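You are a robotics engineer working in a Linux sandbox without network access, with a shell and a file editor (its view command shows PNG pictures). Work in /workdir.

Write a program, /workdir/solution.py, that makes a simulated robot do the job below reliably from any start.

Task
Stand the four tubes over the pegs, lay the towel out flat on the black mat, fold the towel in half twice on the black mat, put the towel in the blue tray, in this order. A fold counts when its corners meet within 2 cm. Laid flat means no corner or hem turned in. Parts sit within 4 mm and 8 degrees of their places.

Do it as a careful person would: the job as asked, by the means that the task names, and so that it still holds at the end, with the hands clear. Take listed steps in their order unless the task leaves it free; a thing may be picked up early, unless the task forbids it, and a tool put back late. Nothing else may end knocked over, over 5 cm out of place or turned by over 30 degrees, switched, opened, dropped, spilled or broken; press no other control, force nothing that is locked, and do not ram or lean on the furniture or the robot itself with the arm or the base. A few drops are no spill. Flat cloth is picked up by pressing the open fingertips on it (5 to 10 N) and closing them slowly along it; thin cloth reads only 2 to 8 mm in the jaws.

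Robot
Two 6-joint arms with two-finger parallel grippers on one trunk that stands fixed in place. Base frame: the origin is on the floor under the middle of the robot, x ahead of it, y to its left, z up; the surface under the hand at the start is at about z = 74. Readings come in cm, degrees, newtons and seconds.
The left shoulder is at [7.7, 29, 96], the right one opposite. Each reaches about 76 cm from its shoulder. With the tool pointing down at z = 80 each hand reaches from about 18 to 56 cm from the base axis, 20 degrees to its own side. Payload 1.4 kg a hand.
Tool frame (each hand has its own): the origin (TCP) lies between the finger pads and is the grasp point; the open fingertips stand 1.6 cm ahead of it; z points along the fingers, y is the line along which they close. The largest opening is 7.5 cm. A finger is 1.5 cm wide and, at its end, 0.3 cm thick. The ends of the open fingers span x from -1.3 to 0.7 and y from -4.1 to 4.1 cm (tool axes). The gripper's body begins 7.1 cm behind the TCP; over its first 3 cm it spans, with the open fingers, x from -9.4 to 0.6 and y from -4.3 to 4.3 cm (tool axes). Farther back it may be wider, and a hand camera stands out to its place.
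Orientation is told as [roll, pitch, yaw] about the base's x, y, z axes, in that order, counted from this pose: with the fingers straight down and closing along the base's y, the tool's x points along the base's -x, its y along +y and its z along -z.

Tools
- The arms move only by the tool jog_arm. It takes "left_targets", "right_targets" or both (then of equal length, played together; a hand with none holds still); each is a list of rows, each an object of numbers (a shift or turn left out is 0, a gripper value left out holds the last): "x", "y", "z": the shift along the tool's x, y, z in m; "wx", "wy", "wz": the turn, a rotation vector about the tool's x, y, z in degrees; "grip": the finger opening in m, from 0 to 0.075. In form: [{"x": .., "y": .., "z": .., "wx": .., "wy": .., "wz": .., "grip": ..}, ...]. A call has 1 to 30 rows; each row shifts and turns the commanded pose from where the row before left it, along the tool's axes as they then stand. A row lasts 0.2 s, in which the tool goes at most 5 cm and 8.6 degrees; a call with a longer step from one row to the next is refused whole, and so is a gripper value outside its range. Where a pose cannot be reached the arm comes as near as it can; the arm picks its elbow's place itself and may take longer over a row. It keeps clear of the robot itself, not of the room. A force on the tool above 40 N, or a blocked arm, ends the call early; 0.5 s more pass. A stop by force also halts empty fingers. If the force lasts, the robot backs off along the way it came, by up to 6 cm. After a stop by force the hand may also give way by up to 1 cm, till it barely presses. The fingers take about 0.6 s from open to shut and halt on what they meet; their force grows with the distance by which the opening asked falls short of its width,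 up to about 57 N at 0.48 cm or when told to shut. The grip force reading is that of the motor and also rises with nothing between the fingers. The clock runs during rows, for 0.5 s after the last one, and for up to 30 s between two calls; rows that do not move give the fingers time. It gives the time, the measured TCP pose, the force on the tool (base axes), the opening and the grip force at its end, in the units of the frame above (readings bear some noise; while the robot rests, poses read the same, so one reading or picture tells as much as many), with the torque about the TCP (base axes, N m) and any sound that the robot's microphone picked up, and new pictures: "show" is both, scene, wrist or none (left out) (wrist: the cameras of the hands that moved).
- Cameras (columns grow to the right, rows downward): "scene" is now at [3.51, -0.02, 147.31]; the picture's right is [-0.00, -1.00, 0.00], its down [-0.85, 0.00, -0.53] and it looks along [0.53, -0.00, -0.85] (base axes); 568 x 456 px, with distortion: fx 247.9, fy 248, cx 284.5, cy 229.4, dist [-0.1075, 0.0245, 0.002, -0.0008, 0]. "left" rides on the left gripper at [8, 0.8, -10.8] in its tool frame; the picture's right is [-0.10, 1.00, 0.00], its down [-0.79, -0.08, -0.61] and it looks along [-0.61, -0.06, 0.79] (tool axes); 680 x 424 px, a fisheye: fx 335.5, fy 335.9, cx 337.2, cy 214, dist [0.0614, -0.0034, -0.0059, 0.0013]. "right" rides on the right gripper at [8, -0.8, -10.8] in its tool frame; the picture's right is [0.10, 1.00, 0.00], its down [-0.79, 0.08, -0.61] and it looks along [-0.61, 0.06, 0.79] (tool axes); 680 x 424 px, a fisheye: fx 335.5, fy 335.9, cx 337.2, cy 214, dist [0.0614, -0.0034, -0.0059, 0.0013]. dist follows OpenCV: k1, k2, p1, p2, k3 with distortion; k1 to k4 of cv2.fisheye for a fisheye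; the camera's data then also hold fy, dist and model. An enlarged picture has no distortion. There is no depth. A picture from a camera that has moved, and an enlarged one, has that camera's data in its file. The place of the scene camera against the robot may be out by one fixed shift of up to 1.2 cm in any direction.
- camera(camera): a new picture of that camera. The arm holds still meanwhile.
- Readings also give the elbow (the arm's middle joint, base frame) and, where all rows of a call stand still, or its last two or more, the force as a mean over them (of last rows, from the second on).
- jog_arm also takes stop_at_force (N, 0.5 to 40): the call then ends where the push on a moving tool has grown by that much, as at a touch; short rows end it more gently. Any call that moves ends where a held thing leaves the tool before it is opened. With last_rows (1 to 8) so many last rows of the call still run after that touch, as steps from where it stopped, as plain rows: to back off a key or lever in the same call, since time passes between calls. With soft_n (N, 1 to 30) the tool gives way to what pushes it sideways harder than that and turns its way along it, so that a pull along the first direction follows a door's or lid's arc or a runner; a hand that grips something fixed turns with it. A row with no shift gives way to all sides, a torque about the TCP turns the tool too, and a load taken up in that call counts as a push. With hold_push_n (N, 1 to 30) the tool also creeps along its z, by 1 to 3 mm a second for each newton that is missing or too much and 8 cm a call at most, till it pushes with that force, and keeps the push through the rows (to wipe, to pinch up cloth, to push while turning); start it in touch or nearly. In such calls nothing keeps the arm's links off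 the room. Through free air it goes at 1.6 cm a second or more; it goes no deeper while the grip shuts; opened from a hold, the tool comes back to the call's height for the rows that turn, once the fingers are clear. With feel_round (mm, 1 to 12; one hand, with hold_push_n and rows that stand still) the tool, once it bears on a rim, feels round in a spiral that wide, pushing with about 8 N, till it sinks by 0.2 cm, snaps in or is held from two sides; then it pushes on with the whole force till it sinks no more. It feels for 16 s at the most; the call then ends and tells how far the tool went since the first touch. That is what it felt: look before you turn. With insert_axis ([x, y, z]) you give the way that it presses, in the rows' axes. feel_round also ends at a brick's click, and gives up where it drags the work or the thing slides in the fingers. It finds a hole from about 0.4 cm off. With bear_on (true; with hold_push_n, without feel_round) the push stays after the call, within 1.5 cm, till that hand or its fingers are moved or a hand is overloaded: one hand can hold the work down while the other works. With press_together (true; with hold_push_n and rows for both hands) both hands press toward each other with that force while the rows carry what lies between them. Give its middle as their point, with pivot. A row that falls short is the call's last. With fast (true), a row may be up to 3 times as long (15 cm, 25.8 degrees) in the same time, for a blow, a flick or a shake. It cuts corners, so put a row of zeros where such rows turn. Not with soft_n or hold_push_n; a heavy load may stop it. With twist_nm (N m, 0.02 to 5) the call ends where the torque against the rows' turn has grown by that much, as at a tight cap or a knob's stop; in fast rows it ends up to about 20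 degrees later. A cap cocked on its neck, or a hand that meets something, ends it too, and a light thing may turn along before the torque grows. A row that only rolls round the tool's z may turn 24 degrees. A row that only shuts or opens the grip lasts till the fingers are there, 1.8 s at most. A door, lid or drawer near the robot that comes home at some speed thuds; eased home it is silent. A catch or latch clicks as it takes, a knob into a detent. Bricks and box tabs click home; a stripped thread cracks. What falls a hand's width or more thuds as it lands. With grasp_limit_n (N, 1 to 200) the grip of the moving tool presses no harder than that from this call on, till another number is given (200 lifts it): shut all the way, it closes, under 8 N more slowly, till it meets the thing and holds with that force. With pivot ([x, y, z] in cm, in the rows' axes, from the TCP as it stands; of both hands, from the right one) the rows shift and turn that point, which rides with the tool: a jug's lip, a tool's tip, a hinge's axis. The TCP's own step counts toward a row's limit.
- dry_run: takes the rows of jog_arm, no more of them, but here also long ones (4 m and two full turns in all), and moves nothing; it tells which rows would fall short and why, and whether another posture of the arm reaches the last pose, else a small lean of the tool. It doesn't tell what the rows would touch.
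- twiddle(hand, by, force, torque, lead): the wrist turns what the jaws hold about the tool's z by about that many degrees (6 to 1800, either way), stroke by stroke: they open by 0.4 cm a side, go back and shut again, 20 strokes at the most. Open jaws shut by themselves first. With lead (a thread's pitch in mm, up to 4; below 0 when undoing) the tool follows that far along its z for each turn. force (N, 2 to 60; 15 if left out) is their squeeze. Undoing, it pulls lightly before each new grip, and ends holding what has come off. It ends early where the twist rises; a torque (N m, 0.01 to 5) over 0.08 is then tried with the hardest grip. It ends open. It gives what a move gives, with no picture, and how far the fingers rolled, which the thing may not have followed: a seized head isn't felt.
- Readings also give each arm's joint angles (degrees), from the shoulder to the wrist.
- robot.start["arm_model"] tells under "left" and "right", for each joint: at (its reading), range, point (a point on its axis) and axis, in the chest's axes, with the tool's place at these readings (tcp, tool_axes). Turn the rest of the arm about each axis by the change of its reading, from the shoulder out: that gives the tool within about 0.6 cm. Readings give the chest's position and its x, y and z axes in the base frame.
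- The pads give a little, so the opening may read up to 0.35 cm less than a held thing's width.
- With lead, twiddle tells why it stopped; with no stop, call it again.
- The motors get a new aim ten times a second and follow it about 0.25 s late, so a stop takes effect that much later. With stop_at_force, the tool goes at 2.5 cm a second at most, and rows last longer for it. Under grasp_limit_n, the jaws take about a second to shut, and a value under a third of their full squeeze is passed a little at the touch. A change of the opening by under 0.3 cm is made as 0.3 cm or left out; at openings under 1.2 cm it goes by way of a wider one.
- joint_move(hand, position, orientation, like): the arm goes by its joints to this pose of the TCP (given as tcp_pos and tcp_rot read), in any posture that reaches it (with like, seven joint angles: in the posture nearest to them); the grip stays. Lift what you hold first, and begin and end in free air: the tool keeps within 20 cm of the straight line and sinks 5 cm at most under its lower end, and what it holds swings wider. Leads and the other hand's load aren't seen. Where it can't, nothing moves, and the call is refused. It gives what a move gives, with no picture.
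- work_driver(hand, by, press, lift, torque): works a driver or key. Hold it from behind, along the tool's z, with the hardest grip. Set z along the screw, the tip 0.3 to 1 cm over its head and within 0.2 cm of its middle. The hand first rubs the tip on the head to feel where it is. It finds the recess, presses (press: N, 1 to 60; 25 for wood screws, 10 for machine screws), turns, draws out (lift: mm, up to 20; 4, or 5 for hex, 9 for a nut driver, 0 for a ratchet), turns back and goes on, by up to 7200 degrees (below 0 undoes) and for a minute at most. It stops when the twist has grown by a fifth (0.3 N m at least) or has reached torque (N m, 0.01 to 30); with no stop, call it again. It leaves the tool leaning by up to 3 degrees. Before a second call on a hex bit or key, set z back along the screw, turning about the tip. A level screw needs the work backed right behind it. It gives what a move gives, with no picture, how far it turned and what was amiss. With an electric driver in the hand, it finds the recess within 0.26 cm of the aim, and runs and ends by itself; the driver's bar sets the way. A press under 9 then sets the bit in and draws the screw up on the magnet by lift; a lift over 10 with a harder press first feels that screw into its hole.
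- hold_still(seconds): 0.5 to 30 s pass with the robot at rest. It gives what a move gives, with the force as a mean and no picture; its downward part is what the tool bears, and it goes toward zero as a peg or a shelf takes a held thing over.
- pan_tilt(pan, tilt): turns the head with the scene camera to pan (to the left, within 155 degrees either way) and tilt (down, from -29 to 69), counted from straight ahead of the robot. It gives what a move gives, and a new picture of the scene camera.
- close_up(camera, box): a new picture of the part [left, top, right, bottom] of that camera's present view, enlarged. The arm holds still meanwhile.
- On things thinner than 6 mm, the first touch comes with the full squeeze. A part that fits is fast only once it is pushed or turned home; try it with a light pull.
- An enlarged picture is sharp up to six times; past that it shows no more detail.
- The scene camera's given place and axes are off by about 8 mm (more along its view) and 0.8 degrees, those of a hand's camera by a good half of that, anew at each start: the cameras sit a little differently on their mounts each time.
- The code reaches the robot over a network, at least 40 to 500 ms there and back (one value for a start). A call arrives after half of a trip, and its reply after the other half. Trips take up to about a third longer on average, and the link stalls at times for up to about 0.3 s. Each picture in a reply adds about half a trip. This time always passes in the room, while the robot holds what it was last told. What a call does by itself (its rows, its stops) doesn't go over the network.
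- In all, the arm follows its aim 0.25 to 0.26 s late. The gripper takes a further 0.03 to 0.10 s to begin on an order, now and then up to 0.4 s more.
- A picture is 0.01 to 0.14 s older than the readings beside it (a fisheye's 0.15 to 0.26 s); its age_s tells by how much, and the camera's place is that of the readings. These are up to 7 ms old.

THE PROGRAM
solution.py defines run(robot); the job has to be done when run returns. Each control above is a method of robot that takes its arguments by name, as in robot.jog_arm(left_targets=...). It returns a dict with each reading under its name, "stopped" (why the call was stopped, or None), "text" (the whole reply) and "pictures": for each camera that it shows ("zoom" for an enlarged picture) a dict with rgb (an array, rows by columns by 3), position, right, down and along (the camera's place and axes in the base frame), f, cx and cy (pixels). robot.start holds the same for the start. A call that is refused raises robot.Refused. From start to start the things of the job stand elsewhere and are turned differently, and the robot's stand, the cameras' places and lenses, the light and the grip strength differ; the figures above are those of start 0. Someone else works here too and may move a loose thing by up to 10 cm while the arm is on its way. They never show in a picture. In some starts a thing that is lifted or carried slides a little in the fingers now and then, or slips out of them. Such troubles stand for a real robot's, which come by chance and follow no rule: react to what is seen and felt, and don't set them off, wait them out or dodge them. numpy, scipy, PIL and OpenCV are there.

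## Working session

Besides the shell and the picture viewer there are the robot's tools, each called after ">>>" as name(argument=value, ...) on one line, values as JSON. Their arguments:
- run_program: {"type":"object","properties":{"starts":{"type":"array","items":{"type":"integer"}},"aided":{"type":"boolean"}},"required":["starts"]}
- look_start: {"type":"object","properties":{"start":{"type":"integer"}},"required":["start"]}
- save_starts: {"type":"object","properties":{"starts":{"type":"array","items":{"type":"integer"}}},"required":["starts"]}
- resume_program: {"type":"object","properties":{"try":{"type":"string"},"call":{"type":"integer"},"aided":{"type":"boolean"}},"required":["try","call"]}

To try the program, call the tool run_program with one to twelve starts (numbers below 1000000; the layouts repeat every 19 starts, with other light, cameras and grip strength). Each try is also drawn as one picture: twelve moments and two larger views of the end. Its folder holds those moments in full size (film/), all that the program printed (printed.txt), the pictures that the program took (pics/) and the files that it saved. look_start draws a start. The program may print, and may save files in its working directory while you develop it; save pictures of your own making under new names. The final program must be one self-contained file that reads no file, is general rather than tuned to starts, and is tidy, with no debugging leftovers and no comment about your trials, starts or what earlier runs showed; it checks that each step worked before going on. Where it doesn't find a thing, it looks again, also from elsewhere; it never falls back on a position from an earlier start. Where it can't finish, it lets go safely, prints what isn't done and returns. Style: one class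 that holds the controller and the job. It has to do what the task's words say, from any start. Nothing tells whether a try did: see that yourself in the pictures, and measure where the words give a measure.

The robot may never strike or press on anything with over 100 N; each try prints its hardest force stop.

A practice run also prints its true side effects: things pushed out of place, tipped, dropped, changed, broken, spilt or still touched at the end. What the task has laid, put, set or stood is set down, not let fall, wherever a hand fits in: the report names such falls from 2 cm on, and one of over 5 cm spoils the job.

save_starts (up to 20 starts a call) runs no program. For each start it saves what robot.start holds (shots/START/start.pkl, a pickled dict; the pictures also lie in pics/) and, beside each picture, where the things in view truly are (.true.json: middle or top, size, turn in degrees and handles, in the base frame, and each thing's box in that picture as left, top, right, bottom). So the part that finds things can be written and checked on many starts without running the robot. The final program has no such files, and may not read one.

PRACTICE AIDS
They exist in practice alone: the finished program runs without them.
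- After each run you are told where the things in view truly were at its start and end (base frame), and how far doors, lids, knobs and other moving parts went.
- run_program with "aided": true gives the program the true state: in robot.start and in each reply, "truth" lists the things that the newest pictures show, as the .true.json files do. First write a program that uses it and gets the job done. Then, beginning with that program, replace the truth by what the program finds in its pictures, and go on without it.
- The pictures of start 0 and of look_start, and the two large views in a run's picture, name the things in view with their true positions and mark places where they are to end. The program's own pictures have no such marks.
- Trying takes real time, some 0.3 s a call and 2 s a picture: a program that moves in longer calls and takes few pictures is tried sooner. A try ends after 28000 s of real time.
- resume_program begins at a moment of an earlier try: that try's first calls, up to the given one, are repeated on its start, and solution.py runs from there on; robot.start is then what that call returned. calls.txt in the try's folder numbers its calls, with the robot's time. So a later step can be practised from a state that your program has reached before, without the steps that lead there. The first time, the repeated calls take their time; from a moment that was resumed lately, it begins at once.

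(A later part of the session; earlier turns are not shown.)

```bash
cd /workdir; cat src/a_head.py src/c_motion.py
```

```text
"""Stand four tubes over the pegs, spread the towel, fold it twice and put it in the tray.

Lengths are in cm and angles in degrees.  A pose is (position, 3 x 3 axes) of a hand's TCP.
"""
import contextlib
import itertools

import cv2
import numpy as np
from scipy import ndimage
from scipy.optimize import least_squares
from scipy.spatial.transform import Rotation

STEPS = ("stand the tubes over the pegs", "lay the towel out flat", "fold it twice", "put it in the tray")
HANDS = ("left", "right")
OTHER = {"left": "right", "right": "left"}
SIDE = {"left": 1, "right": -1}
AHEAD, LEFT, UP = np.eye(3)
SIDES = np.array([-AHEAD, AHEAD, LEFT, -LEFT])  # of the spread towel: near, far, left, right
CORNERS = np.array([[0, 2], [0, 3], [1, 2], [1, 3]])  # the sides that meet in each
FINGERS_DOWN = np.diag([-1.0, 1.0, -1.0])

# The arm, with the joints in the order: yaw, shoulder, elbow, wrist pitch, wrist side, roll.
ARM_BASE = {"left": np.array([6.0, 30.0, 96.0]), "right": np.array([6.0, -30.0, 96.0])}
SHOULDER, UPPER_ARM, FOREARM, WRIST, HAND = 2.0, 26.4, (24.5, 6.0), 7.4, np.array([4.4, 0, 16.63])
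LINKS = (([0, 0, 0], 2, 1, 0), ([SHOULDER, 0, 0], 1, 1, 0), ([0, 0, UPPER_ARM], 1, 1, 90),  # offset, axis, sign, zero
         ([FOREARM[0], 0, FOREARM[1]], 1, 1, 90), ([0, 0, -WRIST], 0, 1, 0), ([0, 0, 0], 2, -1, 0))
JOINT_LOW = np.array([-140.0, -75.0, 29.0, -88.0, -88.0, -118.0])  # a straighter elbow wobbles
JOINT_HIGH = np.array([140.0, 118.0, 175.0, 88.0, 88.0, 118.0])
FRICTION = np.array([0.35, 1.3, 0.9, 0.75, 0.9, 0.8])  # how far a moving joint trails its aim
SAG = np.array([0.0, 0.2, 0.0, 0.1, 0.0, 0.0])
LAG = np.array([0.0, 0.0, 0.0, 0.7, 0.5, 0.5])  # in rows: the wrist follows later than the arm
STIFFNESS = np.array([80.0, 80.0, 80.0, 10.0, 10.0, 10.0])  # N m / rad
ROW_NAMES, ROW_LIMITS = ("x", "y", "z", "wx", "wy", "wz"), np.array([0.0495, 8.5])
FINGERTIP = np.array([0.0, 0.0, 1.6])
# The robot's shape: balls that hold hand, forearm and upper arm, points on the hand's body and
# camera (both in the tool's axes), and the rounded front edge (x, z, radius) of its plate.
HAND_BALLS = np.array([[0, 0, 0], [-4.4, 0, -9], [8, 0, -10.8], [-4.4, 0, -17]])
BALL_SIZES = np.r_[3.5, 7.7, 3.5, 6.5, [6.0] * 3, 8.0, [3.0] * 7]
KNUCKLE = (5.0, 7.0)  # one more ball, for the front of the wrist: how far ahead of its joint, and its size
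HAND_SKIN = np.array([*itertools.product((-9.4, -6, -2.7, 0.6), (-4.3, -1.4, 1.4, 4.3), (-7.1,)),
                      *itertools.product((-9.4, 0.6), (-4.3, -1.4, 1.4, 4.3), (-10, -13)),
                      *itertools.product((6, 10), (-2.5, 0, 2.5), (-12.6, -9))])
FINGER_SKIN = np.array([[x, side * (3 - z / 4), z] for side in (1, -1) for z in (1.6, -0.5, -2.5, -4.5, -6.5)
                        for x in (0.5, min(z, 0) - 1)])
PLATE_EDGE = (14.1, 82.3, 3.5)
PLATE_TOP = np.array([[15, 15, 86], [15, -15, 86], [7, -15, 86], [7, 15, 86]])
ROOM = 2.0  # what is wanted round the arm
# What the hand hides of its own camera's picture, and how unsure the calibrated figures are.
OWN_HAND = np.array([[60, 424], [85, 310], [165, 200], [235, 148], [280, 148], [275, 315],
                     [395, 315], [395, 148], [450, 148], [520, 200], [600, 310], [620, 424]])
ARM_DOUBT = np.r_[2, 2, 2, 3, 3, 3, 0.5, 0.5, 1.2, 1.2, 1.2, 0.3, 0.3, 0.3, 0.3, 0.3, 0.5, 0.4, 0.4, 0.4]
SCENE_DOUBT = np.r_[1.0, 1.0, 1.2, 0.8, 0.8, 0.8]
# Postures over the mat for calibrating: ahead, outward, height; heading inward, lean, tip inward.
CALIBRATION = ((-19, 18, 20, -20, 10, 30), (-7, 12, 11, -20, -30, 10), (-5, 1, 11, -30, -20, 10),
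               (-8, 6, 11, -50, 20, 30), (6, 7, 11, 0, 20, 0), (-16, -2, 20, 30, 10, 0),
               (3, 17, 14, 110, 20, -10), (-17, 16, 14, 70, -20, -10))

TABLE_Z, MAT_Z = 74.0, 74.3
BASE_Z = 75.45  # of the drainer
TUBE = np.array([[0, 1.33], [6.25, 1.33], [6.5, 1.13]])  # rings: height, radius
PEG = np.array([[0, 0.85], [3.2, 0.85], [3.6, 0.45]])
PEG_SPACING = 6.0
PEG_BIAS = 0.2  # how much farther off than the held tube a peg seems to the hand's camera
CELL = 0.1  # of plan views
GREY = 60.0  # pictures are balanced so that dark grey has this value
TOWEL = (33.5, 25.5)  # length and width
AREA = TOWEL[0] * TOWEL[1]
HEM = (1.1, 3.6)  # how far the outermost red stripes may be from the towel's edges
CHECK = 5.0  # from stripe to stripe
TRAY, TRAY_FLOOR, TRAY_RIM = np.array([11.0, 9.0]), 74.4, 76.2  # half its length and width, and its heights
NEAREST, FARTHEST = 27.0, 57.8  # where the hands can work on the towel
FLING = 14.0  # cm a row: so fast that the cloth's free edge trails behind
PATIENCE = 3000.0  # seconds, after which a folded towel is taken as it is
PASSES, STALLS = 30, 4  # after how many layings the towel is judged most mildly, and how many may bring no gain
# The ways of the two folds: the part of the way, the height as a share of the way, and the part of the last tilt.
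ARCH = ((0.1, 0.15, -0.3), (0.3, 0.34, 0), (0.5, 0.4, 0.35), (0.73, 0.27, 0.85), (0.91, 0.11, 1), (1, 0, 1))
PEEL = ((0.07, 0.08, 0), (0.17, 0.12, 0.1), (0.33, 0.14, 0.4), (0.85, 0.14, 1), (1, 0.12, 1), (1, 0, 1))
PEEL_AT = 5.3  # how far from the open side the second fold is held: near enough to turn the corners over too
SHORT = (1.4, 3.3)  # how far short of the near edge the left and the right hand set the far edge down
# Where the first fold is to leave the upper left and right corners, so that all four meet in the second:
# beyond the lower ones, and to their right.  And how far the two right corners creep in the second fold.
OVERLAP = np.array([[-0.7, 0.6], [0.4, 0.3]])
CREEP = np.array([[-0.1, 0.15, 0], [-0.3, -0.4, 0]])
RIM_WAY = ((-17, 6), (-3, 6), (5.3, 4.8), (7.3, 1.3))  # of the folded towel's fold: along the tray, and the height


class Unfinished(Exception):
    """A step could not be done."""


class Amiss(Unfinished):
    """A step did not come out right, but may be tried anew."""


class Blocked(Amiss):
    """A hand met something, lost what it held, or could not go where it was sent."""


class Job:
    """The controller and the job."""

    def __init__(self, robot):
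        self.robot = robot
        self.now = dict(robot.start)
        self.began = self.now["t"]
        self.done = 0  # of the STEPS
        self.doubt = None  # about the result
        self.arm_error = {hand: np.zeros(len(ARM_DOUBT)) for hand in HANDS}
        self.scene_error = np.zeros(6)
        self.gains = {}
        self.sightings = []
        self.mat = None  # x, y, yaw, half depth, half width
        self.wall = self.rims = np.inf  # the y of the wall, and that beyond which the tray and the tub stand
        self.obstacles = []  # upright cylinders: x, y, radius, top
        self.sent, self.goal, self.lead = {}, {}, {}
        self.tube = None  # foot and axis, in the tool's axes, of the tube that is held
        self.tabs = {}  # how the cloth lies in each hand that holds it
        self.drift = 0.0  # how much farther ahead than it was meant to the towel tends to land
        self.dice = np.random.default_rng(0)  # so that a step is not tried twice in the very same way
        turns = np.stack(self.every(*[np.arange(-96, 97, 12)] * 3), -1)
        self.nudges = Rotation.from_rotvec(turns[self.length(turns) < 100], degrees=True).as_matrix()

    # -------------------------------------------------------------------- motion

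    def call(self, tool, **arguments):
        try:
            reply = getattr(self.robot, tool)(**arguments)
        except self.robot.Refused as refusal:
            raise Blocked(f"{tool} was refused: {refusal}") from refusal
        self.now.update(reply)
        return reply

    def take_over(self, hand, q):
        """Start afresh from joint angles, reached by the robot's own joint move, which tells it what to aim at."""
        p, frame = self.chain(hand, q)[0]
        angles = Rotation.from_matrix(frame @ FINGERS_DOWN).as_euler("xyz", degrees=True)
        try:
            there = not self.call("joint_move", hand=hand, position=p.tolist(), orientation=angles.tolist(),
                                  like=list(self.now[hand + "_joint angles"]))["stopped"]
        except Blocked:
            there = False
        self.sent[hand] = self.goal[hand] = q if there else self.joints(hand)
        self.lead[hand] = np.zeros(6)

    def send(self, aims, grips=None, fast=False, again=True):
        """Play joint aims (hand: list) and openings (hand: one number, or one for each of the first aims)."""
        path, firsts = [dict(self.sent)], []
        for aim in zip(*aims.values()):
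            for parts in itertools.count(1):
                steps = {hand: np.linspace(path[-1][hand], q, parts + 1) for hand, q in zip(aims, aim)}
                if all(np.all(self.length(self.rows(hand, steps[hand]).reshape(-1, 2, 3)) < ROW_LIMITS * (3 if fast else 1))
                       for hand in aims):
                    break
            firsts.append(len(path) - 1)
            path += [{hand: steps[hand][i + 1] for hand in aims} for i in range(parts)]
        rows = {hand: [dict(zip(ROW_NAMES, row)) for row in self.rows(hand, np.array([q[hand] for q in path])).tolist()]
                for hand in aims}
        for hand, openings in (grips or {}).items():
            for first, opening in zip(firsts, np.atleast_1d(openings)):
                rows[hand][first]["grip"] = float(opening) / 100
        for first in range(0, len(path) - 1, 30):
            reply = self.call("jog_arm", fast=fast, **{hand + "_targets": rows[hand][first:first + 30] for hand in aims})
            self.sent.update(path[:first + 31][-1])
            if reply["stopped"] or "hand out of reach" in reply["text"]:
                goals, rest = dict(self.goal), path[min(first + 30, len(path) - 1):]
                for hand in aims:
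                    self.take_over(hand, self.joints(hand))
                if reply["stopped"] or not again:
                    raise Blocked(reply["stopped"] or "a pose was out of reach")
                self.goal = goals
                self.send({hand: [q[hand] for q in rest] for hand in aims}, again=False)
                return

    def rows(self, hand, path):
        """The rows of jog_arm that lead along a path of joint angles."""
        p, frames = self.chain(hand, path)[0]
        shifts = np.einsum("nij,ni->nj", frames[:-1], np.diff(p, axis=0)) / 100
        return np.c_[shifts, self.turn_between(frames[:-1], frames[1:])]

    def follow(self, paths, grips=None, fast=False, forces=None):
        """Follow paths of joint angles, each joint's aim leading it by its friction and its lag.

        forces (hand: vector, in N) are what the fingertips are to exert meanwhile.
        """
        aims = {hand: [] for hand in paths}
        for hand, path in paths.items():
            for q in np.clip([*path, path[-1]], JOINT_LOW + 1, JOINT_HIGH - 1):
                change, self.goal[hand] = q - self.goal[hand], q
                self.lead[hand] = np.clip(self.lead[hand] + 6 * change, -FRICTION, FRICTION)
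                (p, frame), points, spins = self.chain(hand, q)
                torque = np.cross(spins, p + frame @ FINGERTIP - points) @ (forces[hand] if forces else 0 * UP) / 100
                ahead = self.lead[hand] + np.clip(LAG * change, -6, 6) + np.degrees(torque / STIFFNESS)
                aims[hand].append(np.clip(q + ahead - SAG, JOINT_LOW, JOINT_HIGH))
        self.send(aims, grips, fast)

    def line(self, a, b, count):
        turn = self.turn_between(a[1], b[1])
        return [(a[0] + (b[0] - a[0]) * s, a[1] @ self.turn(turn * s))
                for s in np.arange(1, count + 1) / count]

    def glide(self, ways, step=3.5, grips=None):
        """Move hands together in straight lines through their lists of poses."""
        at = {hand: self.aim(hand) for hand in ways}
        paths = {hand: [] for hand in ways}
        for poses in zip(*ways.values()):
            to = dict(zip(ways, poses))
            count = 1 + int(max(max(self.length(to[hand][0] - at[hand][0]) / step,
                                    self.angle_between(at[hand][1], to[hand][1]) / max(7.5, 1.7 * step)) for hand in ways))
            for hand in ways:
                paths[hand] += [self.joints_for(hand, pose) for pose in self.line(at[hand], to[hand], count)]
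            at = to
        self.follow(paths, grips, fast=step > 5)

    def move(self, hand, *poses, step=3.5, grip=None):
        self.glide({hand: poses}, step, None if grip is None else {hand: grip})

    def sweep(self, poses, grip=None):
        """Move hands (hand: pose) through free air, evenly in their joints, in an arch if need be."""
        ends = {hand: np.array([self.goal[hand], self.joints_for(hand, pose)]) for hand, pose in poses.items()}
        count = 3 * max(int(np.ptp(ends[hand], axis=0).max() / 15) + 2 for hand in ends)
        arch = np.sin(np.linspace(0, np.pi, count + 1))[:, None] * UP
        paths = {}
        for hand in ends:
            p, frame = self.true_pose(hand, np.linspace(*ends[hand], count + 1))
            p[:, 2] = np.maximum(p[:, 2], np.linspace(p[0, 2], p[-1, 2], count + 1))
            ways = (p + np.arange(0, 13, 3)[:, None, None] * arch, frame)
            room = np.minimum(self.room(hand, (ways[0], np.broadcast_to(frame, (5, *frame.shape)))), ROOM)
            paths[hand] = self.joints_for(hand, (ways[0][np.argmax(room.sum(1).round(1))], frame))[3::3]
        self.follow(paths, None if grip is None else dict.fromkeys(paths, grip))

    def settle(self, *hands, within=0.2, tries=4):
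        """Nudge the joints that friction has left short, till the hands are where they were sent."""
        for _ in range(tries):
            aims = {}
            for hand in hands:
                (p, frame), (goal, goal_frame) = self.pose(hand), self.aim(hand)
                if max(np.linalg.norm(p - goal), np.linalg.norm(self.turn_between(frame, goal_frame)) / 6) < within:
                    continue
                short, lead = self.goal[hand] - self.joints(hand), self.lead[hand]
                pushing = short * lead > 0
                nudged = np.where(pushing, np.sign(short) * np.maximum(np.abs(lead + short), 0.8 * FRICTION),
                                  0.8 * FRICTION * np.sign(short))
                self.lead[hand] = np.clip(np.where(np.abs(short) > within / 2, nudged, lead),
                                          -2.5 * FRICTION, 2.5 * FRICTION)
                aims[hand] = [np.clip(self.goal[hand] + self.lead[hand] - SAG, JOINT_LOW, JOINT_HIGH)]
            if not aims:
                return
            self.send(aims)

    def grip(self, openings):
        """Open or shut fingers (hand: opening) while the hands stand."""
        self.send({hand: [self.sent[hand]] for hand in openings}, openings)

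    def squeeze(self, hands, force):
        """Limit how hard, and so how fast, the fingers shut."""
        for hand in hands:
            self.call("jog_arm", grasp_limit_n=force, **{hand + "_targets": [{"x": 0}]})

    def parked(self, hand):
        return ARM_BASE[hand] + [13.5, -1 if hand == "left" else -5, 0], self.axes(-15 if hand == "left" else -5)

    def park(self, *hands):
        self.sweep({hand: self.parked(hand) for hand in hands})
```

```bash
cd /workdir; cat src/h_cloth.py
```

```text
    # ---------------------------------------------------------- handling the towel

    def hold(self, hand, edge, inward, deep, out, dip=1.5, offs=(0, -10, 10), other=None, edges=None, via=()):
        """How to pinch the cloth at a point of its edge: one fingertip lands that deep inward, the other that far out.

        dip is the tilt that lets both touch, and offs are the turns that the pinch may have.  edges, at a
        corner, are the directions of the edge that is to be stretched between the hands and of the other one.
        via are points to which the fingertips are to go later, without that tilt.
        """
        off, flip, lean = self.every(offs, (90, -90), range(-30, 61, 10))
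        heading = self.heading(inward) + off
        inward, plain = self.level(heading), self.axes(heading + flip, lean)
        frames = Rotation.from_rotvec(dip * np.cross(inward, UP), degrees=True).as_matrix() @ plain
        tips = np.r_[edge[:2], MAT_Z + (deep + out) / 2 * np.radians(dip - 1.5)] + (deep - out) / 2 * inward
        cost = 0.3 * np.abs(lean) + 0.4 * np.abs(off) - 12 * self.level(heading + flip) @ self.level(self.bearing(hand, edge))
        if edges is not None:
            cost += 30 * (frames[..., 0] @ (edges[0] - edges[1]) > 0)
        for point in via:
            cost += 3 * np.maximum(ROOM - self.room(hand, self.at_tip(point, plain)), 0)
        i, room = self.best(hand, [tips, tips + 6 * UP], frames, cost, other)
        tab = None if edges is None else edges @ self.turn(90 * np.cross(inward[i], UP)) @ frames[i]
        return dict(tip=tips[i], frame=frames[i], plain=plain[i], room=room, opening=deep + out, inward=inward[i], tab=tab)

    def corner_hold(self, hand, corner, toward=None, other=None, bite=1.3):
        """How to pinch a corner; toward is the direction of its edge to the other hand, if that is known."""
        edges = corner["edges"]
        spot = corner["tip"] + bite * edges.sum(0)
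        if toward is None:
            return self.hold(hand, spot, edges.sum(0), 1.3, bite + 1.4, offs=range(-45, 46, 15), other=other)
        edges = edges[np.argsort(-edges @ toward)]
        offs = np.arange(0, 91, 15) * np.cross(edges[1], edges[0])[2]
        return self.hold(hand, spot, edges[1], 1.3, bite + 1.4, offs=offs, other=other, edges=edges)

    def press(self, holds, force):
        """Set the open fingertips down and press them on."""
        def above(height):
            return {hand: self.at_tip(hold["tip"] + height * UP, hold["frame"]) for hand, hold in holds.items()}

        self.sweep(above(6), grip=max(hold["opening"] for hold in holds.values()))
        self.glide({hand: [pose] for hand, pose in above(1.4).items()}, step=2.5)
        self.settle(*holds, within=0.25, tries=3)
        self.glide({hand: [pose] for hand, pose in above(0).items()}, step=0.7)
        self.follow({hand: [self.goal[hand]] for hand in holds}, forces=dict.fromkeys(holds, -force * UP))

    def pinch(self, holds, force=10.0):
        """Press the open fingertips down and close them slowly along the cloth."""
        self.press(holds, force)
        openings = np.r_[np.arange(max(hold["opening"] for hold in holds.values()) - 0.33, 0.8, -0.33), 0, 0]
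        try:
            self.send({hand: [self.sent[hand]] * len(openings) for hand in holds}, dict.fromkeys(holds, openings))
        except Blocked:  # cloth that shifts between the closing fingers is taken for lost
            self.grip(dict.fromkeys(holds, 0))
        self.tabs.update({hand: hold["tab"] for hand, hold in holds.items()})

    def slide(self, holds, ways, openings, force, push):
        """Press the fingers on and slide them along short ways (hand: vector) while they go through the openings.

        push is the first guess of the force that this takes; it is corrected by how far they get, and they
        press harder if they come off the cloth.
        """
        self.press(holds, force)
        along = {hand: self.unit(way * [1, 1, 0]) for hand, way in ways.items()}
        tips = {hand: hold["tip"] + (self.tip(hand) - hold["tip"]) @ along[hand] * along[hand] for hand, hold in holds.items()}
        touch = {hand: self.tip(hand)[2] - tips[hand][2] for hand in holds}
        pushes, presses = dict.fromkeys(holds, push), dict.fromkeys(holds, force)
        for opening in openings:
            tips = {hand: tip + ways[hand] / len(openings) for hand, tip in tips.items()}
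            paths = {hand: [self.joints_for(hand, self.at_tip(tips[hand], hold["frame"]))] for hand, hold in holds.items()}
            forces = {hand: pushes[hand] * along[hand] - presses[hand] * UP for hand in holds}
            try:
                self.follow(paths, dict.fromkeys(holds, opening), forces=forces)
            except Blocked:  # cloth that shifts between the fingers is taken for lost
                self.follow(paths, dict.fromkeys(holds, opening), forces=forces)
            for hand in holds:
                short = tips[hand] - self.tip(hand)
                pushes[hand] = np.clip(pushes[hand] + 3 * short @ along[hand], -force, 2 * force)
                presses[hand] = min(presses[hand] + 4 * max(-short[2] - touch[hand] - 0.2, 0), 2 * force)
        self.follow({hand: [self.joints_for(hand, self.at_tip(self.tip(hand), hold["frame"]))] for hand, hold in holds.items()})

    def gather(self, holds, force=5.0):
        """Pinch an edge without shifting the cloth: the inner finger stays put, and the outer one sweeps the edge up."""
        opening = max(hold["opening"] for hold in holds.values())
        self.slide(holds, {hand: (opening - 0.6) / 2 * hold["inward"] for hand, hold in holds.items()},
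                   np.r_[np.linspace(opening, 0.6, int(2 * opening))[1:-1], 0], force, 0.55 * force)
        self.tabs.update({hand: hold["tab"] for hand, hold in holds.items()})

    def smooth(self, strokes, reach, dip=3.5, force=5.0):
        """Hold the cloth down with one finger and stroke it flat with the other (hand: spot and direction)."""
        holds = {hand: self.hold(hand, spot, -out, 0, 0.6, -dip, offs=(0, -15, 15)) for hand, (spot, out) in strokes.items()}
        for hand, hold in holds.items():
            hold["tip"][2] = strokes[hand][0][2]
        self.slide(holds, {hand: (reach - 0.6) / 2 * (np.radians(dip) * UP - hold["inward"]) for hand, hold in holds.items()},
                   np.linspace(0.6, reach, int(reach) + 1)[1:], force, 0.3 * force)
        self.rise(*holds)

    def drag(self, shifts, force=4.0):
        """Shift the uppermost layer of cloth with a fingertip (hand: spot and shift), and park.

        The cloth follows only in part, so the fingertip goes farther.
        """
        holds = {hand: self.hold(hand, spot, shift, 0.3, 0.3, offs=range(-90, 91, 15)) for hand, (spot, shift) in shifts.items()}
        for hand, hold in holds.items():
            hold["tip"][2] = shifts[hand][0][2]
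        ways = {hand: shift * min(1.4, 3 / self.length(shift)) for hand, (_, shift) in shifts.items()}
        self.slide(holds, ways, [0.6] * 4, force, 0.5 * force)
        self.rise(*holds)
        self.park(*holds)

    def pat(self, hems):
        """Press hems flat (hand: a point of the hem and the direction out over it)."""
        holds = {hand: self.hold(hand, point, -out, 1.4, -0.4, offs=(0, -15, 15)) for hand, (point, out) in hems.items()}
        self.press(holds, 8)
        self.rise(*holds)

    def rise(self, *hands):
        """Take the fingers straight up off the cloth."""
        self.glide({hand: [(self.aim(hand)[0] + height * UP, self.aim(hand)[1]) for height in (0.5, 1.5, 5)] for hand in hands}, 2)

    def smooth_corners(self, corners, height):
        """Stroke near corners (hand: where the tip belongs) out along their diagonals, and park."""
        outward = {hand: self.unit(SIDE[hand] * LEFT - AHEAD) for hand in corners}
        self.smooth({hand: (tip - 4.6 * outward[hand] + height * UP, outward[hand]) for hand, tip in corners.items()}, 4.6)
        self.pat({hand: (tip - 0.2 * outward[hand], outward[hand]) for hand, tip in corners.items()})
        self.park(*corners)

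    def lift(self, holds, height=2.0):
        """Lift what was pinched a little; True if all hands then hold cloth."""
        self.glide({hand: [self.at_tip(self.tip(hand) + height * UP, hold["frame"])] for hand, hold in holds.items()}, step=1.5)
        return all(map(self.holding, holds))

    def holding(self, hand):
        return hand in self.tabs and 0.05 < self.now[hand + "_width"] < 2.4

    def lead_tips(self, ways, step=3.5, berth=ROOM):
        """Lead fingertips through points with axes near to wanted ones (hand: list of both)."""
        poses = {hand: [self.aim(hand)] for hand in ways}
        for stage in zip(*ways.values()):
            at = {hand: self.at_tip(tip, poses[hand][-1][1]) for hand, (tip, _) in zip(ways, stage)}
            for hand, (tip, frame) in zip(ways, stage):
                at[hand] = self.easy(hand, tip, frame, poses[hand][-1], at.get(OTHER[hand]), berth)
                poses[hand].append(at[hand])
        self.glide({hand: poses[hand][1:] for hand in ways}, step)

    def let_go(self, outward, low=0.4, fall=0.3):
        """Open the fingers a little and stroke the pinched edges flat, outward (hand: direction), and park.

        The strokes end that low, and begin by fall higher.
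        """
        self.grip(dict.fromkeys(outward, 1.5))
        ways = {}
        for hand, out in outward.items():
            start, frame = np.r_[self.tip(hand)[:2], MAT_Z], self.aim(hand)[1]
            strokes = ((0.4, low + fall), (1.5, low + 0.7 * fall), (2.5, low + 0.2 * fall), (3.7, low), (4, 3.5))
            ways[hand] = [(start + far * out + height * UP, frame) for far, height in strokes]
        self.lead_tips(ways, step=1.4)
        self.shed(*outward)

    def shed(self, *hands):
        """Open the fingers wide and raise them, pointing down, so that no cloth stays on them; then park."""
        ways = {}
        for hand in hands:
            self.tabs.pop(hand, None)
            frame = self.aim(hand)[1]
            upright = Rotation.align_vectors([-UP], [frame[:, 2]])[0].as_matrix() @ frame
            ways[hand] = [(np.r_[np.clip(self.tip(hand)[:2], [29, -99], [54, 99]), MAT_Z + 15], upright)]
        self.grip(dict.fromkeys(hands, 4.5))
        self.lead_tips(ways)
        self.park(*hands)

    def put_down(self):
        """After a mishap: lower what is still held onto the mat, let go of it and park."""
        for hand in sorted(HANDS, key=self.holding):
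            if self.holding(hand) and self.tip(hand)[2] > MAT_Z + 4:
                with contextlib.suppress(Blocked):
                    self.carry({held: [[*self.mat[:2], MAT_Z + 2.5] + 12 * SIDE[held] * LEFT]
                                for held in filter(self.holding, HANDS)}, 0)
            for _ in range(3):
                with contextlib.suppress(Blocked):
                    if self.holding(hand) or self.tip(hand)[2] < MAT_Z + 12:
                        self.grip({hand: 3})
                        self.rise(hand)
                        self.shed(hand)
                    else:
                        self.tabs.pop(hand, None)
                        self.park(hand)
                    break

    # --------------------------------------------------------- spreading the towel

    def carry(self, ways, tilts, yaw=0.0, step=3.5):
        """Lead the fingertips through points (hand: list), the cloth leaving the jaws tilted that far toward a yaw."""
        def axes(hand, tilt):
            tab = self.tabs[hand]
            if tab is None:
                tab = np.array([[0, -SIDE[hand] * 0.87, 0.5], [0, SIDE[hand] * 0.5, 0.87]])
            sheet = np.array([-SIDE[hand] * LEFT, -UP]) @ (self.about(2, yaw) @ self.about(1, -tilt)).T
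            return Rotation.align_vectors(sheet, tab)[0].as_matrix()

        self.lead_tips({hand: [(tip, axes(hand, tilt)) for tip, tilt in zip(tips, np.broadcast_to(tilts, len(tips)))]
                        for hand, tips in ways.items()}, step, 2 * ROOM)

    def span(self):
        return self.length(self.tip("left") - self.tip("right"))

    def abreast(self, middles, width, yaw=0.0):
        """Ways for both hands, that far apart, about a way of the middle between them."""
        return {hand: np.array(middles) + SIDE[hand] * width / 2 * self.level(yaw + 90) for hand in HANDS}

    def home(self):
        """Where the middle of the spread towel belongs: on the mat, and in good reach."""
        return np.array([np.clip(43, self.mat[0] - 4, self.mat[0] + 3.5), np.clip(3.5, self.mat[1] - 1, self.mat[1] + 2), MAT_Z])

    def hang(self):
        """Lift the cloth that both hands hold clear of the mat and stretch it; gives the length between them."""
        width = np.clip(self.span() - 3, 17, 27)
        top = np.array([52, self.home()[1], MAT_Z + TOWEL[0] + 4])
        self.carry({hand: [self.tip(hand) + 14 * UP, way[0]] for hand, way in self.abreast([top], width).items()}, (0, 20))
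        while width - self.span() < 1.2 and width < 44 and all(map(self.holding, HANDS)):
            width += 2
            self.carry(self.abreast([top], width), 20, step=1)
        return self.span()

    def lay(self, width):
        """Fling the cloth that hangs from both hands onto the mat, toward the robot, and let go.

        Held by a short edge it is laid askew, which brings a long edge into reach.
        """
        near, depth, yaw = self.home() + (2.2 - TOWEL[1] / 2 - self.drift) * AHEAD, TOWEL[1], 0
        if width < 27:
            near, depth, yaw = np.array([34, self.mat[1] - 6, MAT_Z]), TOWEL[0] - 2, 25
        away = self.level(yaw)
        self.carry(self.abreast([near + (depth + 3) * away + (depth + 4) * UP], width, yaw), 20, yaw)
        self.call("hold_still", seconds=0.5)
        way = near + np.outer([0.9, 0.62, 0.32, 0.05], (depth + 3) * away) + np.outer([1.03, 0.75, 0.38, 0.11], depth * UP)
        self.carry(self.abreast(way, width, yaw), 30, yaw, FLING)
        self.carry(self.abreast([near + 1.5 * UP], width, yaw), 40, yaw, 1.5)
        self.let_go({hand: self.level(yaw + 180 - 30 * SIDE[hand]) for hand in HANDS}, fall=0.1)

    def trail(self, hand):
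        """Let the cloth hang from one hand, fling it onto the mat toward that hand's side, and let go."""
        way = np.array([[0, -12, 38], [0, -9, 35], [0, 0, 26], [0, 10, 16], [0, 16, 7], [0, 18, 2]]) * [1, SIDE[hand], 1]
        way = way + [min(self.mat[0] + 2, 45), self.mat[1], MAT_Z]
        self.tabs[hand] = None
        self.carry({hand: [np.r_[self.tip(hand)[:2], way[0, 2] - 6], way[0]]}, 30)
        self.call("hold_still", seconds=0.5)
        self.carry({hand: way[1:-1]}, 30, step=FLING)
        self.carry({hand: way[-1:]}, 10, step=1.5)
        self.let_go({hand: SIDE[hand] * LEFT}, low=1.0)

    def fetch_towel(self):
        """Grip the heaped towel wherever it lies, deeper till the fingers hold some of it, and trail it onto the mat."""
        heap = self.find_heap()
        hand = "left" if heap[1] > 0 else "right"
        for _ in range(2):
            spot = np.r_[np.maximum(heap[:2] + [-2, 0] + self.dice.uniform(-2, 2, 2), [26, -99]), TABLE_Z + 0.8]
            heading, lean = self.every(self.bearing(hand, spot) + np.array([0, -20, 20]), range(0, 61, 10))
            frames = self.axes(heading, lean)
            frame = frames[self.best(hand, [spot, spot + 10 * UP], frames, 0.3 * lean + 0.1 * np.abs(heading - heading[0]))[0]]
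            self.sweep({hand: self.at_tip(spot + 7 * UP - 7 * frame[:, 2], frame)}, grip=7.5)
            seen = self.heap_in(self.look(hand))
            if seen is None or self.length(seen - heap) < 5:
                break
            heap = seen
        self.tabs[hand] = None
        for height in (1.6, 0.7):
            self.move(hand, *(self.at_tip(spot + above * UP, frame) for above in (6, height + 2.5)), step=2, grip=2.5)
            self.settle(hand)
            self.move(hand, self.at_tip(spot + height * UP, frame), step=1.5)
            self.grip({hand: 0})
            if self.now[hand + "_width"] > 0.13:
                break
        else:
            self.pinch({hand: dict(tip=spot - 0.3 * UP, frame=frame, opening=4, tab=None)}, 8)
        self.move(hand, self.at_tip(spot + 11 * UP, frame))
        if not self.holding(hand):
            raise Blocked("the fingers got no hold of the towel")
        self.trail(hand)

    def pair(self, plan, bite, stalls):
        """Holds for both hands at the two tips that promise most: best the ends of a long edge.

        The more often laying anew has led no further (stalls), the more it counts that they are true corners.
        """
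        pairs = []
        for left, right in itertools.permutations(self.tips(plan), 2):
            apart, toward = self.length(right["tip"] - left["tip"]), self.unit(right["tip"] - left["tip"])
            edge = min((left["edges"] @ toward).max(), (-right["edges"] @ toward).max()) > 0.87
            long = TOWEL[0] - 5 < apart < TOWEL[0] + 1.5
            cost = ((left["doubt"] + right["doubt"] + self.dice.uniform(0, 1)) * (1 + 0.7 * stalls) - 2 * edge - long * (1 + 3 * edge)
                    + 0.3 * max(22 - apart, 0) + toward[1] - 0.03 * (left["tip"][0] + right["tip"][0]))
            if apart > 15 and toward[1] < 0.3:
                pairs.append((cost, left, right, toward if edge else None))
        for _, left, right, toward in sorted(pairs, key=lambda pair: pair[0]):
            first = self.corner_hold("left", left, toward, bite=bite)
            second = self.corner_hold("right", right, None if toward is None else -toward,
                                      self.at_tip(first["tip"], first["frame"]), bite)
            if min(first["room"], second["room"]) > 0.5:
                return {"left": first, "right": second}
        return {}

    def single(self, plan, bite):
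        """A hold for one hand at the surest of the tips that are in reach."""
        for tip in self.tips(plan):
            hand = "left" if tip["tip"][1] > -3 else "right"
            hold = self.corner_hold(hand, tip, bite=bite)
            if hold["room"] > 0.5:
                return {hand: hold}
        return {}

    def lay_anew(self, plan, misses, stalls):
        """Pick the towel up by two tips, or else by one, and lay it down again; False if the fingers missed it.

        misses tells how often in a row that has happened, and stalls how often it has led no further.
        """
        holds, bite = {}, 1.3 + 0.4 * (misses % 3)
        if plan["area"] > 150 and misses < 4:
            holds = stalls < STALLS and self.pair(plan, bite, stalls) or self.single(plan, bite)
        if not holds:
            self.fetch_towel()
            return True
        self.pinch(holds)
        if not self.lift(holds) and (misses < 2 or not any(map(self.holding, HANDS))):
            self.let_go({hand: -hold["inward"] for hand, hold in holds.items()}, low=0.6)
            return False
        width = self.hang() if all(map(self.holding, HANDS)) else None
        if all(map(self.holding, HANDS)):
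            self.lay(width - 0.3)
            return True
        for hand in filter(self.holding, HANDS):
            if OTHER[hand] in holds:
                self.tabs.pop(OTHER[hand])
                self.grip({OTHER[hand]: 3.5})
                self.rise(OTHER[hand])
                self.park(OTHER[hand])
            self.trail(hand)
            return True
        raise Blocked("the towel slipped out of the fingers")

    def spread_towel(self):
        """Lay the towel anew, and stroke its curled corners out, till it is seen to lie flat on the mat."""
        misses = stalls = largest = 0
        for passes in itertools.takewhile(lambda _: self.haste() < 1.25, itertools.count()):
            try:
                self.see_tubes()
                plan = self.see_towel()
                towel, leeway = passes and self.spread(plan), min(max(passes / PASSES, self.haste() - 0.4), 1)
                if towel and not misses:
                    self.drift = np.clip(self.drift + 0.5 * (towel["corners"][:, 0].mean() - self.home()[0]), -1.5, 1.5)
                    curled = {hand: tip for hand, tip, missing in zip(HANDS, towel["corners"], towel["missing"])
                              if missing > 0.6 and tip[0] > NEAREST - 1}
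                    if curled:
                        self.smooth_corners(curled, 0)
                        plan = self.see_towel()
                        towel = self.spread(plan)
                if towel and self.well_placed(towel, leeway) and self.lies_flat(towel, leeway):
                    return towel
                stalls = stalls + 1 if plan["area"] < min(1.05 * largest, 0.95 * AREA) and stalls < STALLS else 0
                largest = largest if stalls else plan["area"]
                misses = 0 if self.lay_anew(plan, misses, stalls) else misses + 1
            except Blocked as trouble:
                print("while spreading the towel:", trouble)
                self.put_down()
                misses += 1
        raise Unfinished("the towel would not lie flat")
```

```bash
cd /workdir; cat src/i_fold.py src/j_run.py
```

```text
    # ----------------------------------------------------------- folding the towel

    def fold_over(self, holds, ways, arch, tilt):
        """Lead the held edges over their ways (hand: start and end), tilting the fingers back that far."""
        paths = {}
        for hand, (start, end) in ways.items():
            way = end - start
            paths[hand] = [(start + part * way + max(height * self.length(way), 1.4) * UP,
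                            self.turn(tilted * tilt * np.cross(UP, self.unit(way))) @ holds[hand]["frame"])
                           for part, height, tilted in arch]
        self.lead_tips(paths, step=2)
        if not all(map(self.holding, holds)):
            raise Blocked("the towel slipped out of the fingers")

    def release(self, *hands, brush=None):
        """Open the fingers and raise them; on their way up they may brush the pinched edge over in a direction."""
        self.settle(*hands)
        self.grip(dict.fromkeys(hands, 3))
        if brush is not None:
            self.glide({hand: [(self.aim(hand)[0] + far * brush + height * UP, self.aim(hand)[1])
                               for far, height in ((0, 0.6), (2.5, 0.9), (4.5, 1.6))] for hand in hands}, 1.5)
        self.rise(*hands)
        self.tabs.clear()

    def fold_first(self, towel):
        """Fold the far edge onto the near one, with a hand at each corner; gives where its corners belong."""
        near, far, margins = towel["corners"][:2], towel["corners"][2:], towel["margins"]
        toward, along = self.unit((near - far).sum(0)), self.unit(far[1] - far[0])
        holds = {hand: self.hold(hand, corner + 1.5 * SIDE[hand] * along, toward, 2.7, 0.9, offs=[0])
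                 for hand, corner in zip(HANDS, far)}
        self.gather(holds)
        starts = np.array([[*self.tip(hand)[:2], MAT_Z] for hand in HANDS])
        if not self.lift(holds, 1) or not all(0.11 < self.now[hand + "_width"] < 1 for hand in HANDS):
            self.let_go(dict.fromkeys(HANDS, -toward))
            raise Amiss("the fingers got no hold of the far edge")
        aside = (starts - far).mean(0) @ along - 0.1
        for arch in (ARCH[:3], ARCH[3:]):
            plan = self.see_towel()
            for corner, sides in zip(near, CORNERS):
                tip, seen = self.top_corner(plan, SIDES[sides], margins[sides])
                if seen > 0.5 and self.length(tip - corner) < 3:
                    corner[:] = tip
            along = self.unit(near[1] - near[0])
            away = np.cross(UP, along)
            ends = near.mean(0) + np.outer(aside + self.length(starts[0] - starts[1]) * np.array([-0.5, 0.5]), along)
            self.fold_over(holds, dict(zip(HANDS, zip(starts, ends + np.outer(SHORT, away)))), arch, 15)
        self.release(*HANDS)
        targets = near + OVERLAP @ [away, along]
        self.smooth_corners(dict(zip(HANDS, targets)), 0.2)
        return targets

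    def true_first(self, towel, targets):
        """Shift the corners of the upper layer till they are seen where they belong; gives where they are."""
        for tries in range(4):
            plan = self.see_towel()
            tips = np.array([self.top_corner(plan, SIDES[[0, side]], towel["margins"][[1, side]])[0] for side in (2, 3)])
            off = tips - targets
            if not (np.all(np.abs(off) < [4, 2.5, 1]) and abs(plan["area"] / AREA - 0.52) < 0.04):
                break
            errors = np.c_[off[:, 0], [off[:, 1].mean()] * 2, [0, 0]]
            errors[np.abs(errors) < 0.45 + 0.1 * tries] = 0
            if not errors.any() or tries == 3:
                if self.length(off).max() < 1 + 0.5 * self.haste():
                    return tips
                break
            self.drag({hand: (tip + [3.5, -2.5 * SIDE[hand], 0.2], -error)
                       for hand, tip, error in zip(HANDS, tips, errors) if error.any()})
        raise Amiss("the corners did not meet in the first fold")

    def fold_second(self, left, right):
        """Fold the left end onto the right one, given the near corners of both, and stroke it flat.

        False if the fingers did not get both layers of that end.
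        """
        along = self.unit(right - left)
        away = np.cross(UP, along)
        holds = {"left": self.hold("left", left + PEEL_AT * away, along, 3.5, 0.8, 3, offs=[0])}
        self.gather(holds)
        start = np.r_[self.tip("left")[:2], MAT_Z]
        if not self.lift(holds, 0.8) or self.now["left_width"] < 0.26:
            self.let_go({"left": -along}, low=0.8)
            return False
        end = right + (start - left) @ away * away - 4 * along - 0.15 * AHEAD
        self.fold_over(holds, {"left": (start, end)}, PEEL, 0)
        self.release("left", brush=along)
        self.park("left")
        out = self.unit(2 * along - away)
        self.smooth({"right": (right + (PEEL_AT + 0.3) * away - 5.5 * along + 0.4 * UP, along)}, 7.4, 4, 7)
        self.smooth({"right": (right - 4.8 * out + 0.5 * UP, out)}, 6)
        self.park("right")
        return True

    def true_packet(self, hand, look, outward, margins, hidden=()):
        """Shift the uppermost corner of the twice folded towel till it is seen amid the others; gives the plan view.

        look gives such a view, outward and margins belong to its two open edges, and hidden are corners
        that are known to lie under the others.
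        """
        for tries in range(4):
            plan = look()
            corners, uneven = self.packet(plan, outward, margins)
            corners = np.array([*corners, *hidden]) * [1, 1, 0]
            apart = self.length(corners[:, None] - corners)
            if not (uneven < 1.3 + 0.3 * self.haste() and abs(plan["area"] / AREA - 0.27) < 0.03 and apart.max() < 4.5):
                break
            widest = np.unravel_index(apart[1:, 1:].argmax(), apart[1:, 1:].shape)
            shift = corners[1:][list(widest)].mean(0) - corners[0] - 0.2 * outward[1]
            shift -= max(shift @ outward[1] - 1.1, 0) * outward[1]  # a longer pull takes the lower layers along
            if apart.max() < 1.35 + 0.15 * tries or self.length(shift) < 0.4 or tries == 3:
                if apart.max() < 1.75 + 0.3 * self.haste():
                    return plan
                break
            self.drag({hand: (corners[0] - 2.5 * outward.sum(0) + (MAT_Z + 0.65) * UP, shift)})
        if self.haste() > 1 and abs(plan["area"] / AREA - 0.27) < 0.06:
            self.doubt = "the corners of the folded towel may not meet"
            return plan
        raise Amiss("the corners of the twice folded towel do not meet")

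    def fold_towel(self, towel):
        """Fold the spread towel twice; gives the corners of its two lowest layers."""
        targets = self.fold_first(towel)
        for _ in range(3):
            tips = self.true_first(towel, targets)
            if self.fold_second(*towel["corners"][:2]):
                return np.array([towel["corners"][1], tips[1]]) + CREEP
        raise Amiss("the fingers got no hold of both layers")

    # ------------------------------------------------------ the towel into the tray

    def draw_into_tray(self, plan, left, right, misses):
        """Pinch the folded towel in the middle of its last fold, and draw it over the rim into the tray.

        left and right are where its near corners lay before that fold.  Gives the tray, or None if the fingers
        missed; the more misses there have been, the deeper they bite.
        """
        def way_in(middle, along):
            frame = self.about(2, self.heading(along) - self.heading(-inward)) @ hold["plain"]
            return [(middle + far * along - 1.2 * np.cross(UP, along) + height * UP, frame) for far, height in RIM_WAY]

        tray, inward = self.find_tray(), self.unit(right - left)
        points = plan["grid"][plan["cloth"]]
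        points = points[np.abs((points - right) @ np.cross(UP, inward) - 7) < 1]
        edge = points.mean(0) + ((points - points.mean(0)) @ inward).min() * inward
        hold = self.hold("left", edge, inward, 1.6 + 0.7 * misses, 0.6, 25 - 6 * misses, offs=[0],
                         via=[tray[0] + far * tray[1] + height * UP for far, height in RIM_WAY])
        self.gather({"left": hold}, 4)
        if not self.lift({"left": hold}):
            self.let_go({"left": -inward}, low=1.2)
            return None
        self.lead_tips({"left": [(self.tip("left") - 3 * inward + 2 * UP, hold["frame"]), way_in(*tray)[0]]}, step=2)
        self.call("hold_still", seconds=0.5)
        tray = self.fit_tray(self.look("left")) or tray
        self.lead_tips({"left": way_in(*tray)}, step=2)
        self.release("left")
        return tray

    def see_in_tray(self, middle):
        """The plan view of the towel in the tray, with the left arm out of the way."""
        self.sweep({"left": (self.parked("left")[0] + [0, 4, 10], self.parked("left")[1])})
        view = self.close_look(self.overview, middle + np.stack(self.every((-13, 13), (-15, 15), [0]), -1))
        return self.towel_plan(view, middle, (13, 15), TRAY_FLOOR + 0.7, GREY)

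    def stow_towel(self, towel, hidden):
        """Bring the twice folded towel into the tray, and see that it lies there with its corners together."""
        margins = towel["margins"][[0, 2]]
        for misses in range(3):
            plan = self.true_packet("right", lambda: self.see_towel(MAT_Z + 0.7), SIDES[[0, 3]], margins, hidden)
            self.done = 3
            tray = self.draw_into_tray(plan, *towel["corners"][:2], misses)
            if tray is not None:
                break
        else:
            raise Amiss("the fingers got no hold of the folded towel")
        middle, along = tray
        outward = np.array([np.cross(UP, along), -along])
        plan = self.true_packet("left", lambda: self.see_in_tray(middle), outward, margins)
        if np.any(np.percentile(np.abs((plan["grid"][plan["cloth"]] - middle) @ outward.T), 99, axis=0) > TRAY[::-1] + 0.7):
            raise Amiss("the towel hangs over the tray's rim")

    # --------------------------------------------------------------------- the job

    def haste(self):
        """How much of its patience the robot has used up; the checks get less strict with it."""
        return (self.now["t"] - self.began) / PATIENCE

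    def do_towel(self):
        """Spread, fold and stow the towel, and begin anew whenever one of these does not come out right."""
        while self.haste() < 1.25:
            try:
                self.done, self.doubt = 1, None
                towel = self.spread_towel()
                self.done = 2
                self.stow_towel(towel, self.fold_towel(towel))
                self.done = 4
                return
            except Amiss as trouble:
                print("beginning anew with the towel:", trouble)
                self.put_down()
        raise Unfinished("the towel did not come out right in time")

    def work(self):
        try:
            self.calibrate()
            self.stand_tubes()
            self.do_towel()
            self.park("left")
            self.stand_tubes()
            print("done" if self.doubt is None else f"done, but {self.doubt}")
        except Unfinished as trouble:
            self.put_down()
            print(f"gave up: {trouble}; not done:", ", ".join(STEPS[self.done:] or STEPS[:1]))


def run(robot):
    Job(robot).work()
```

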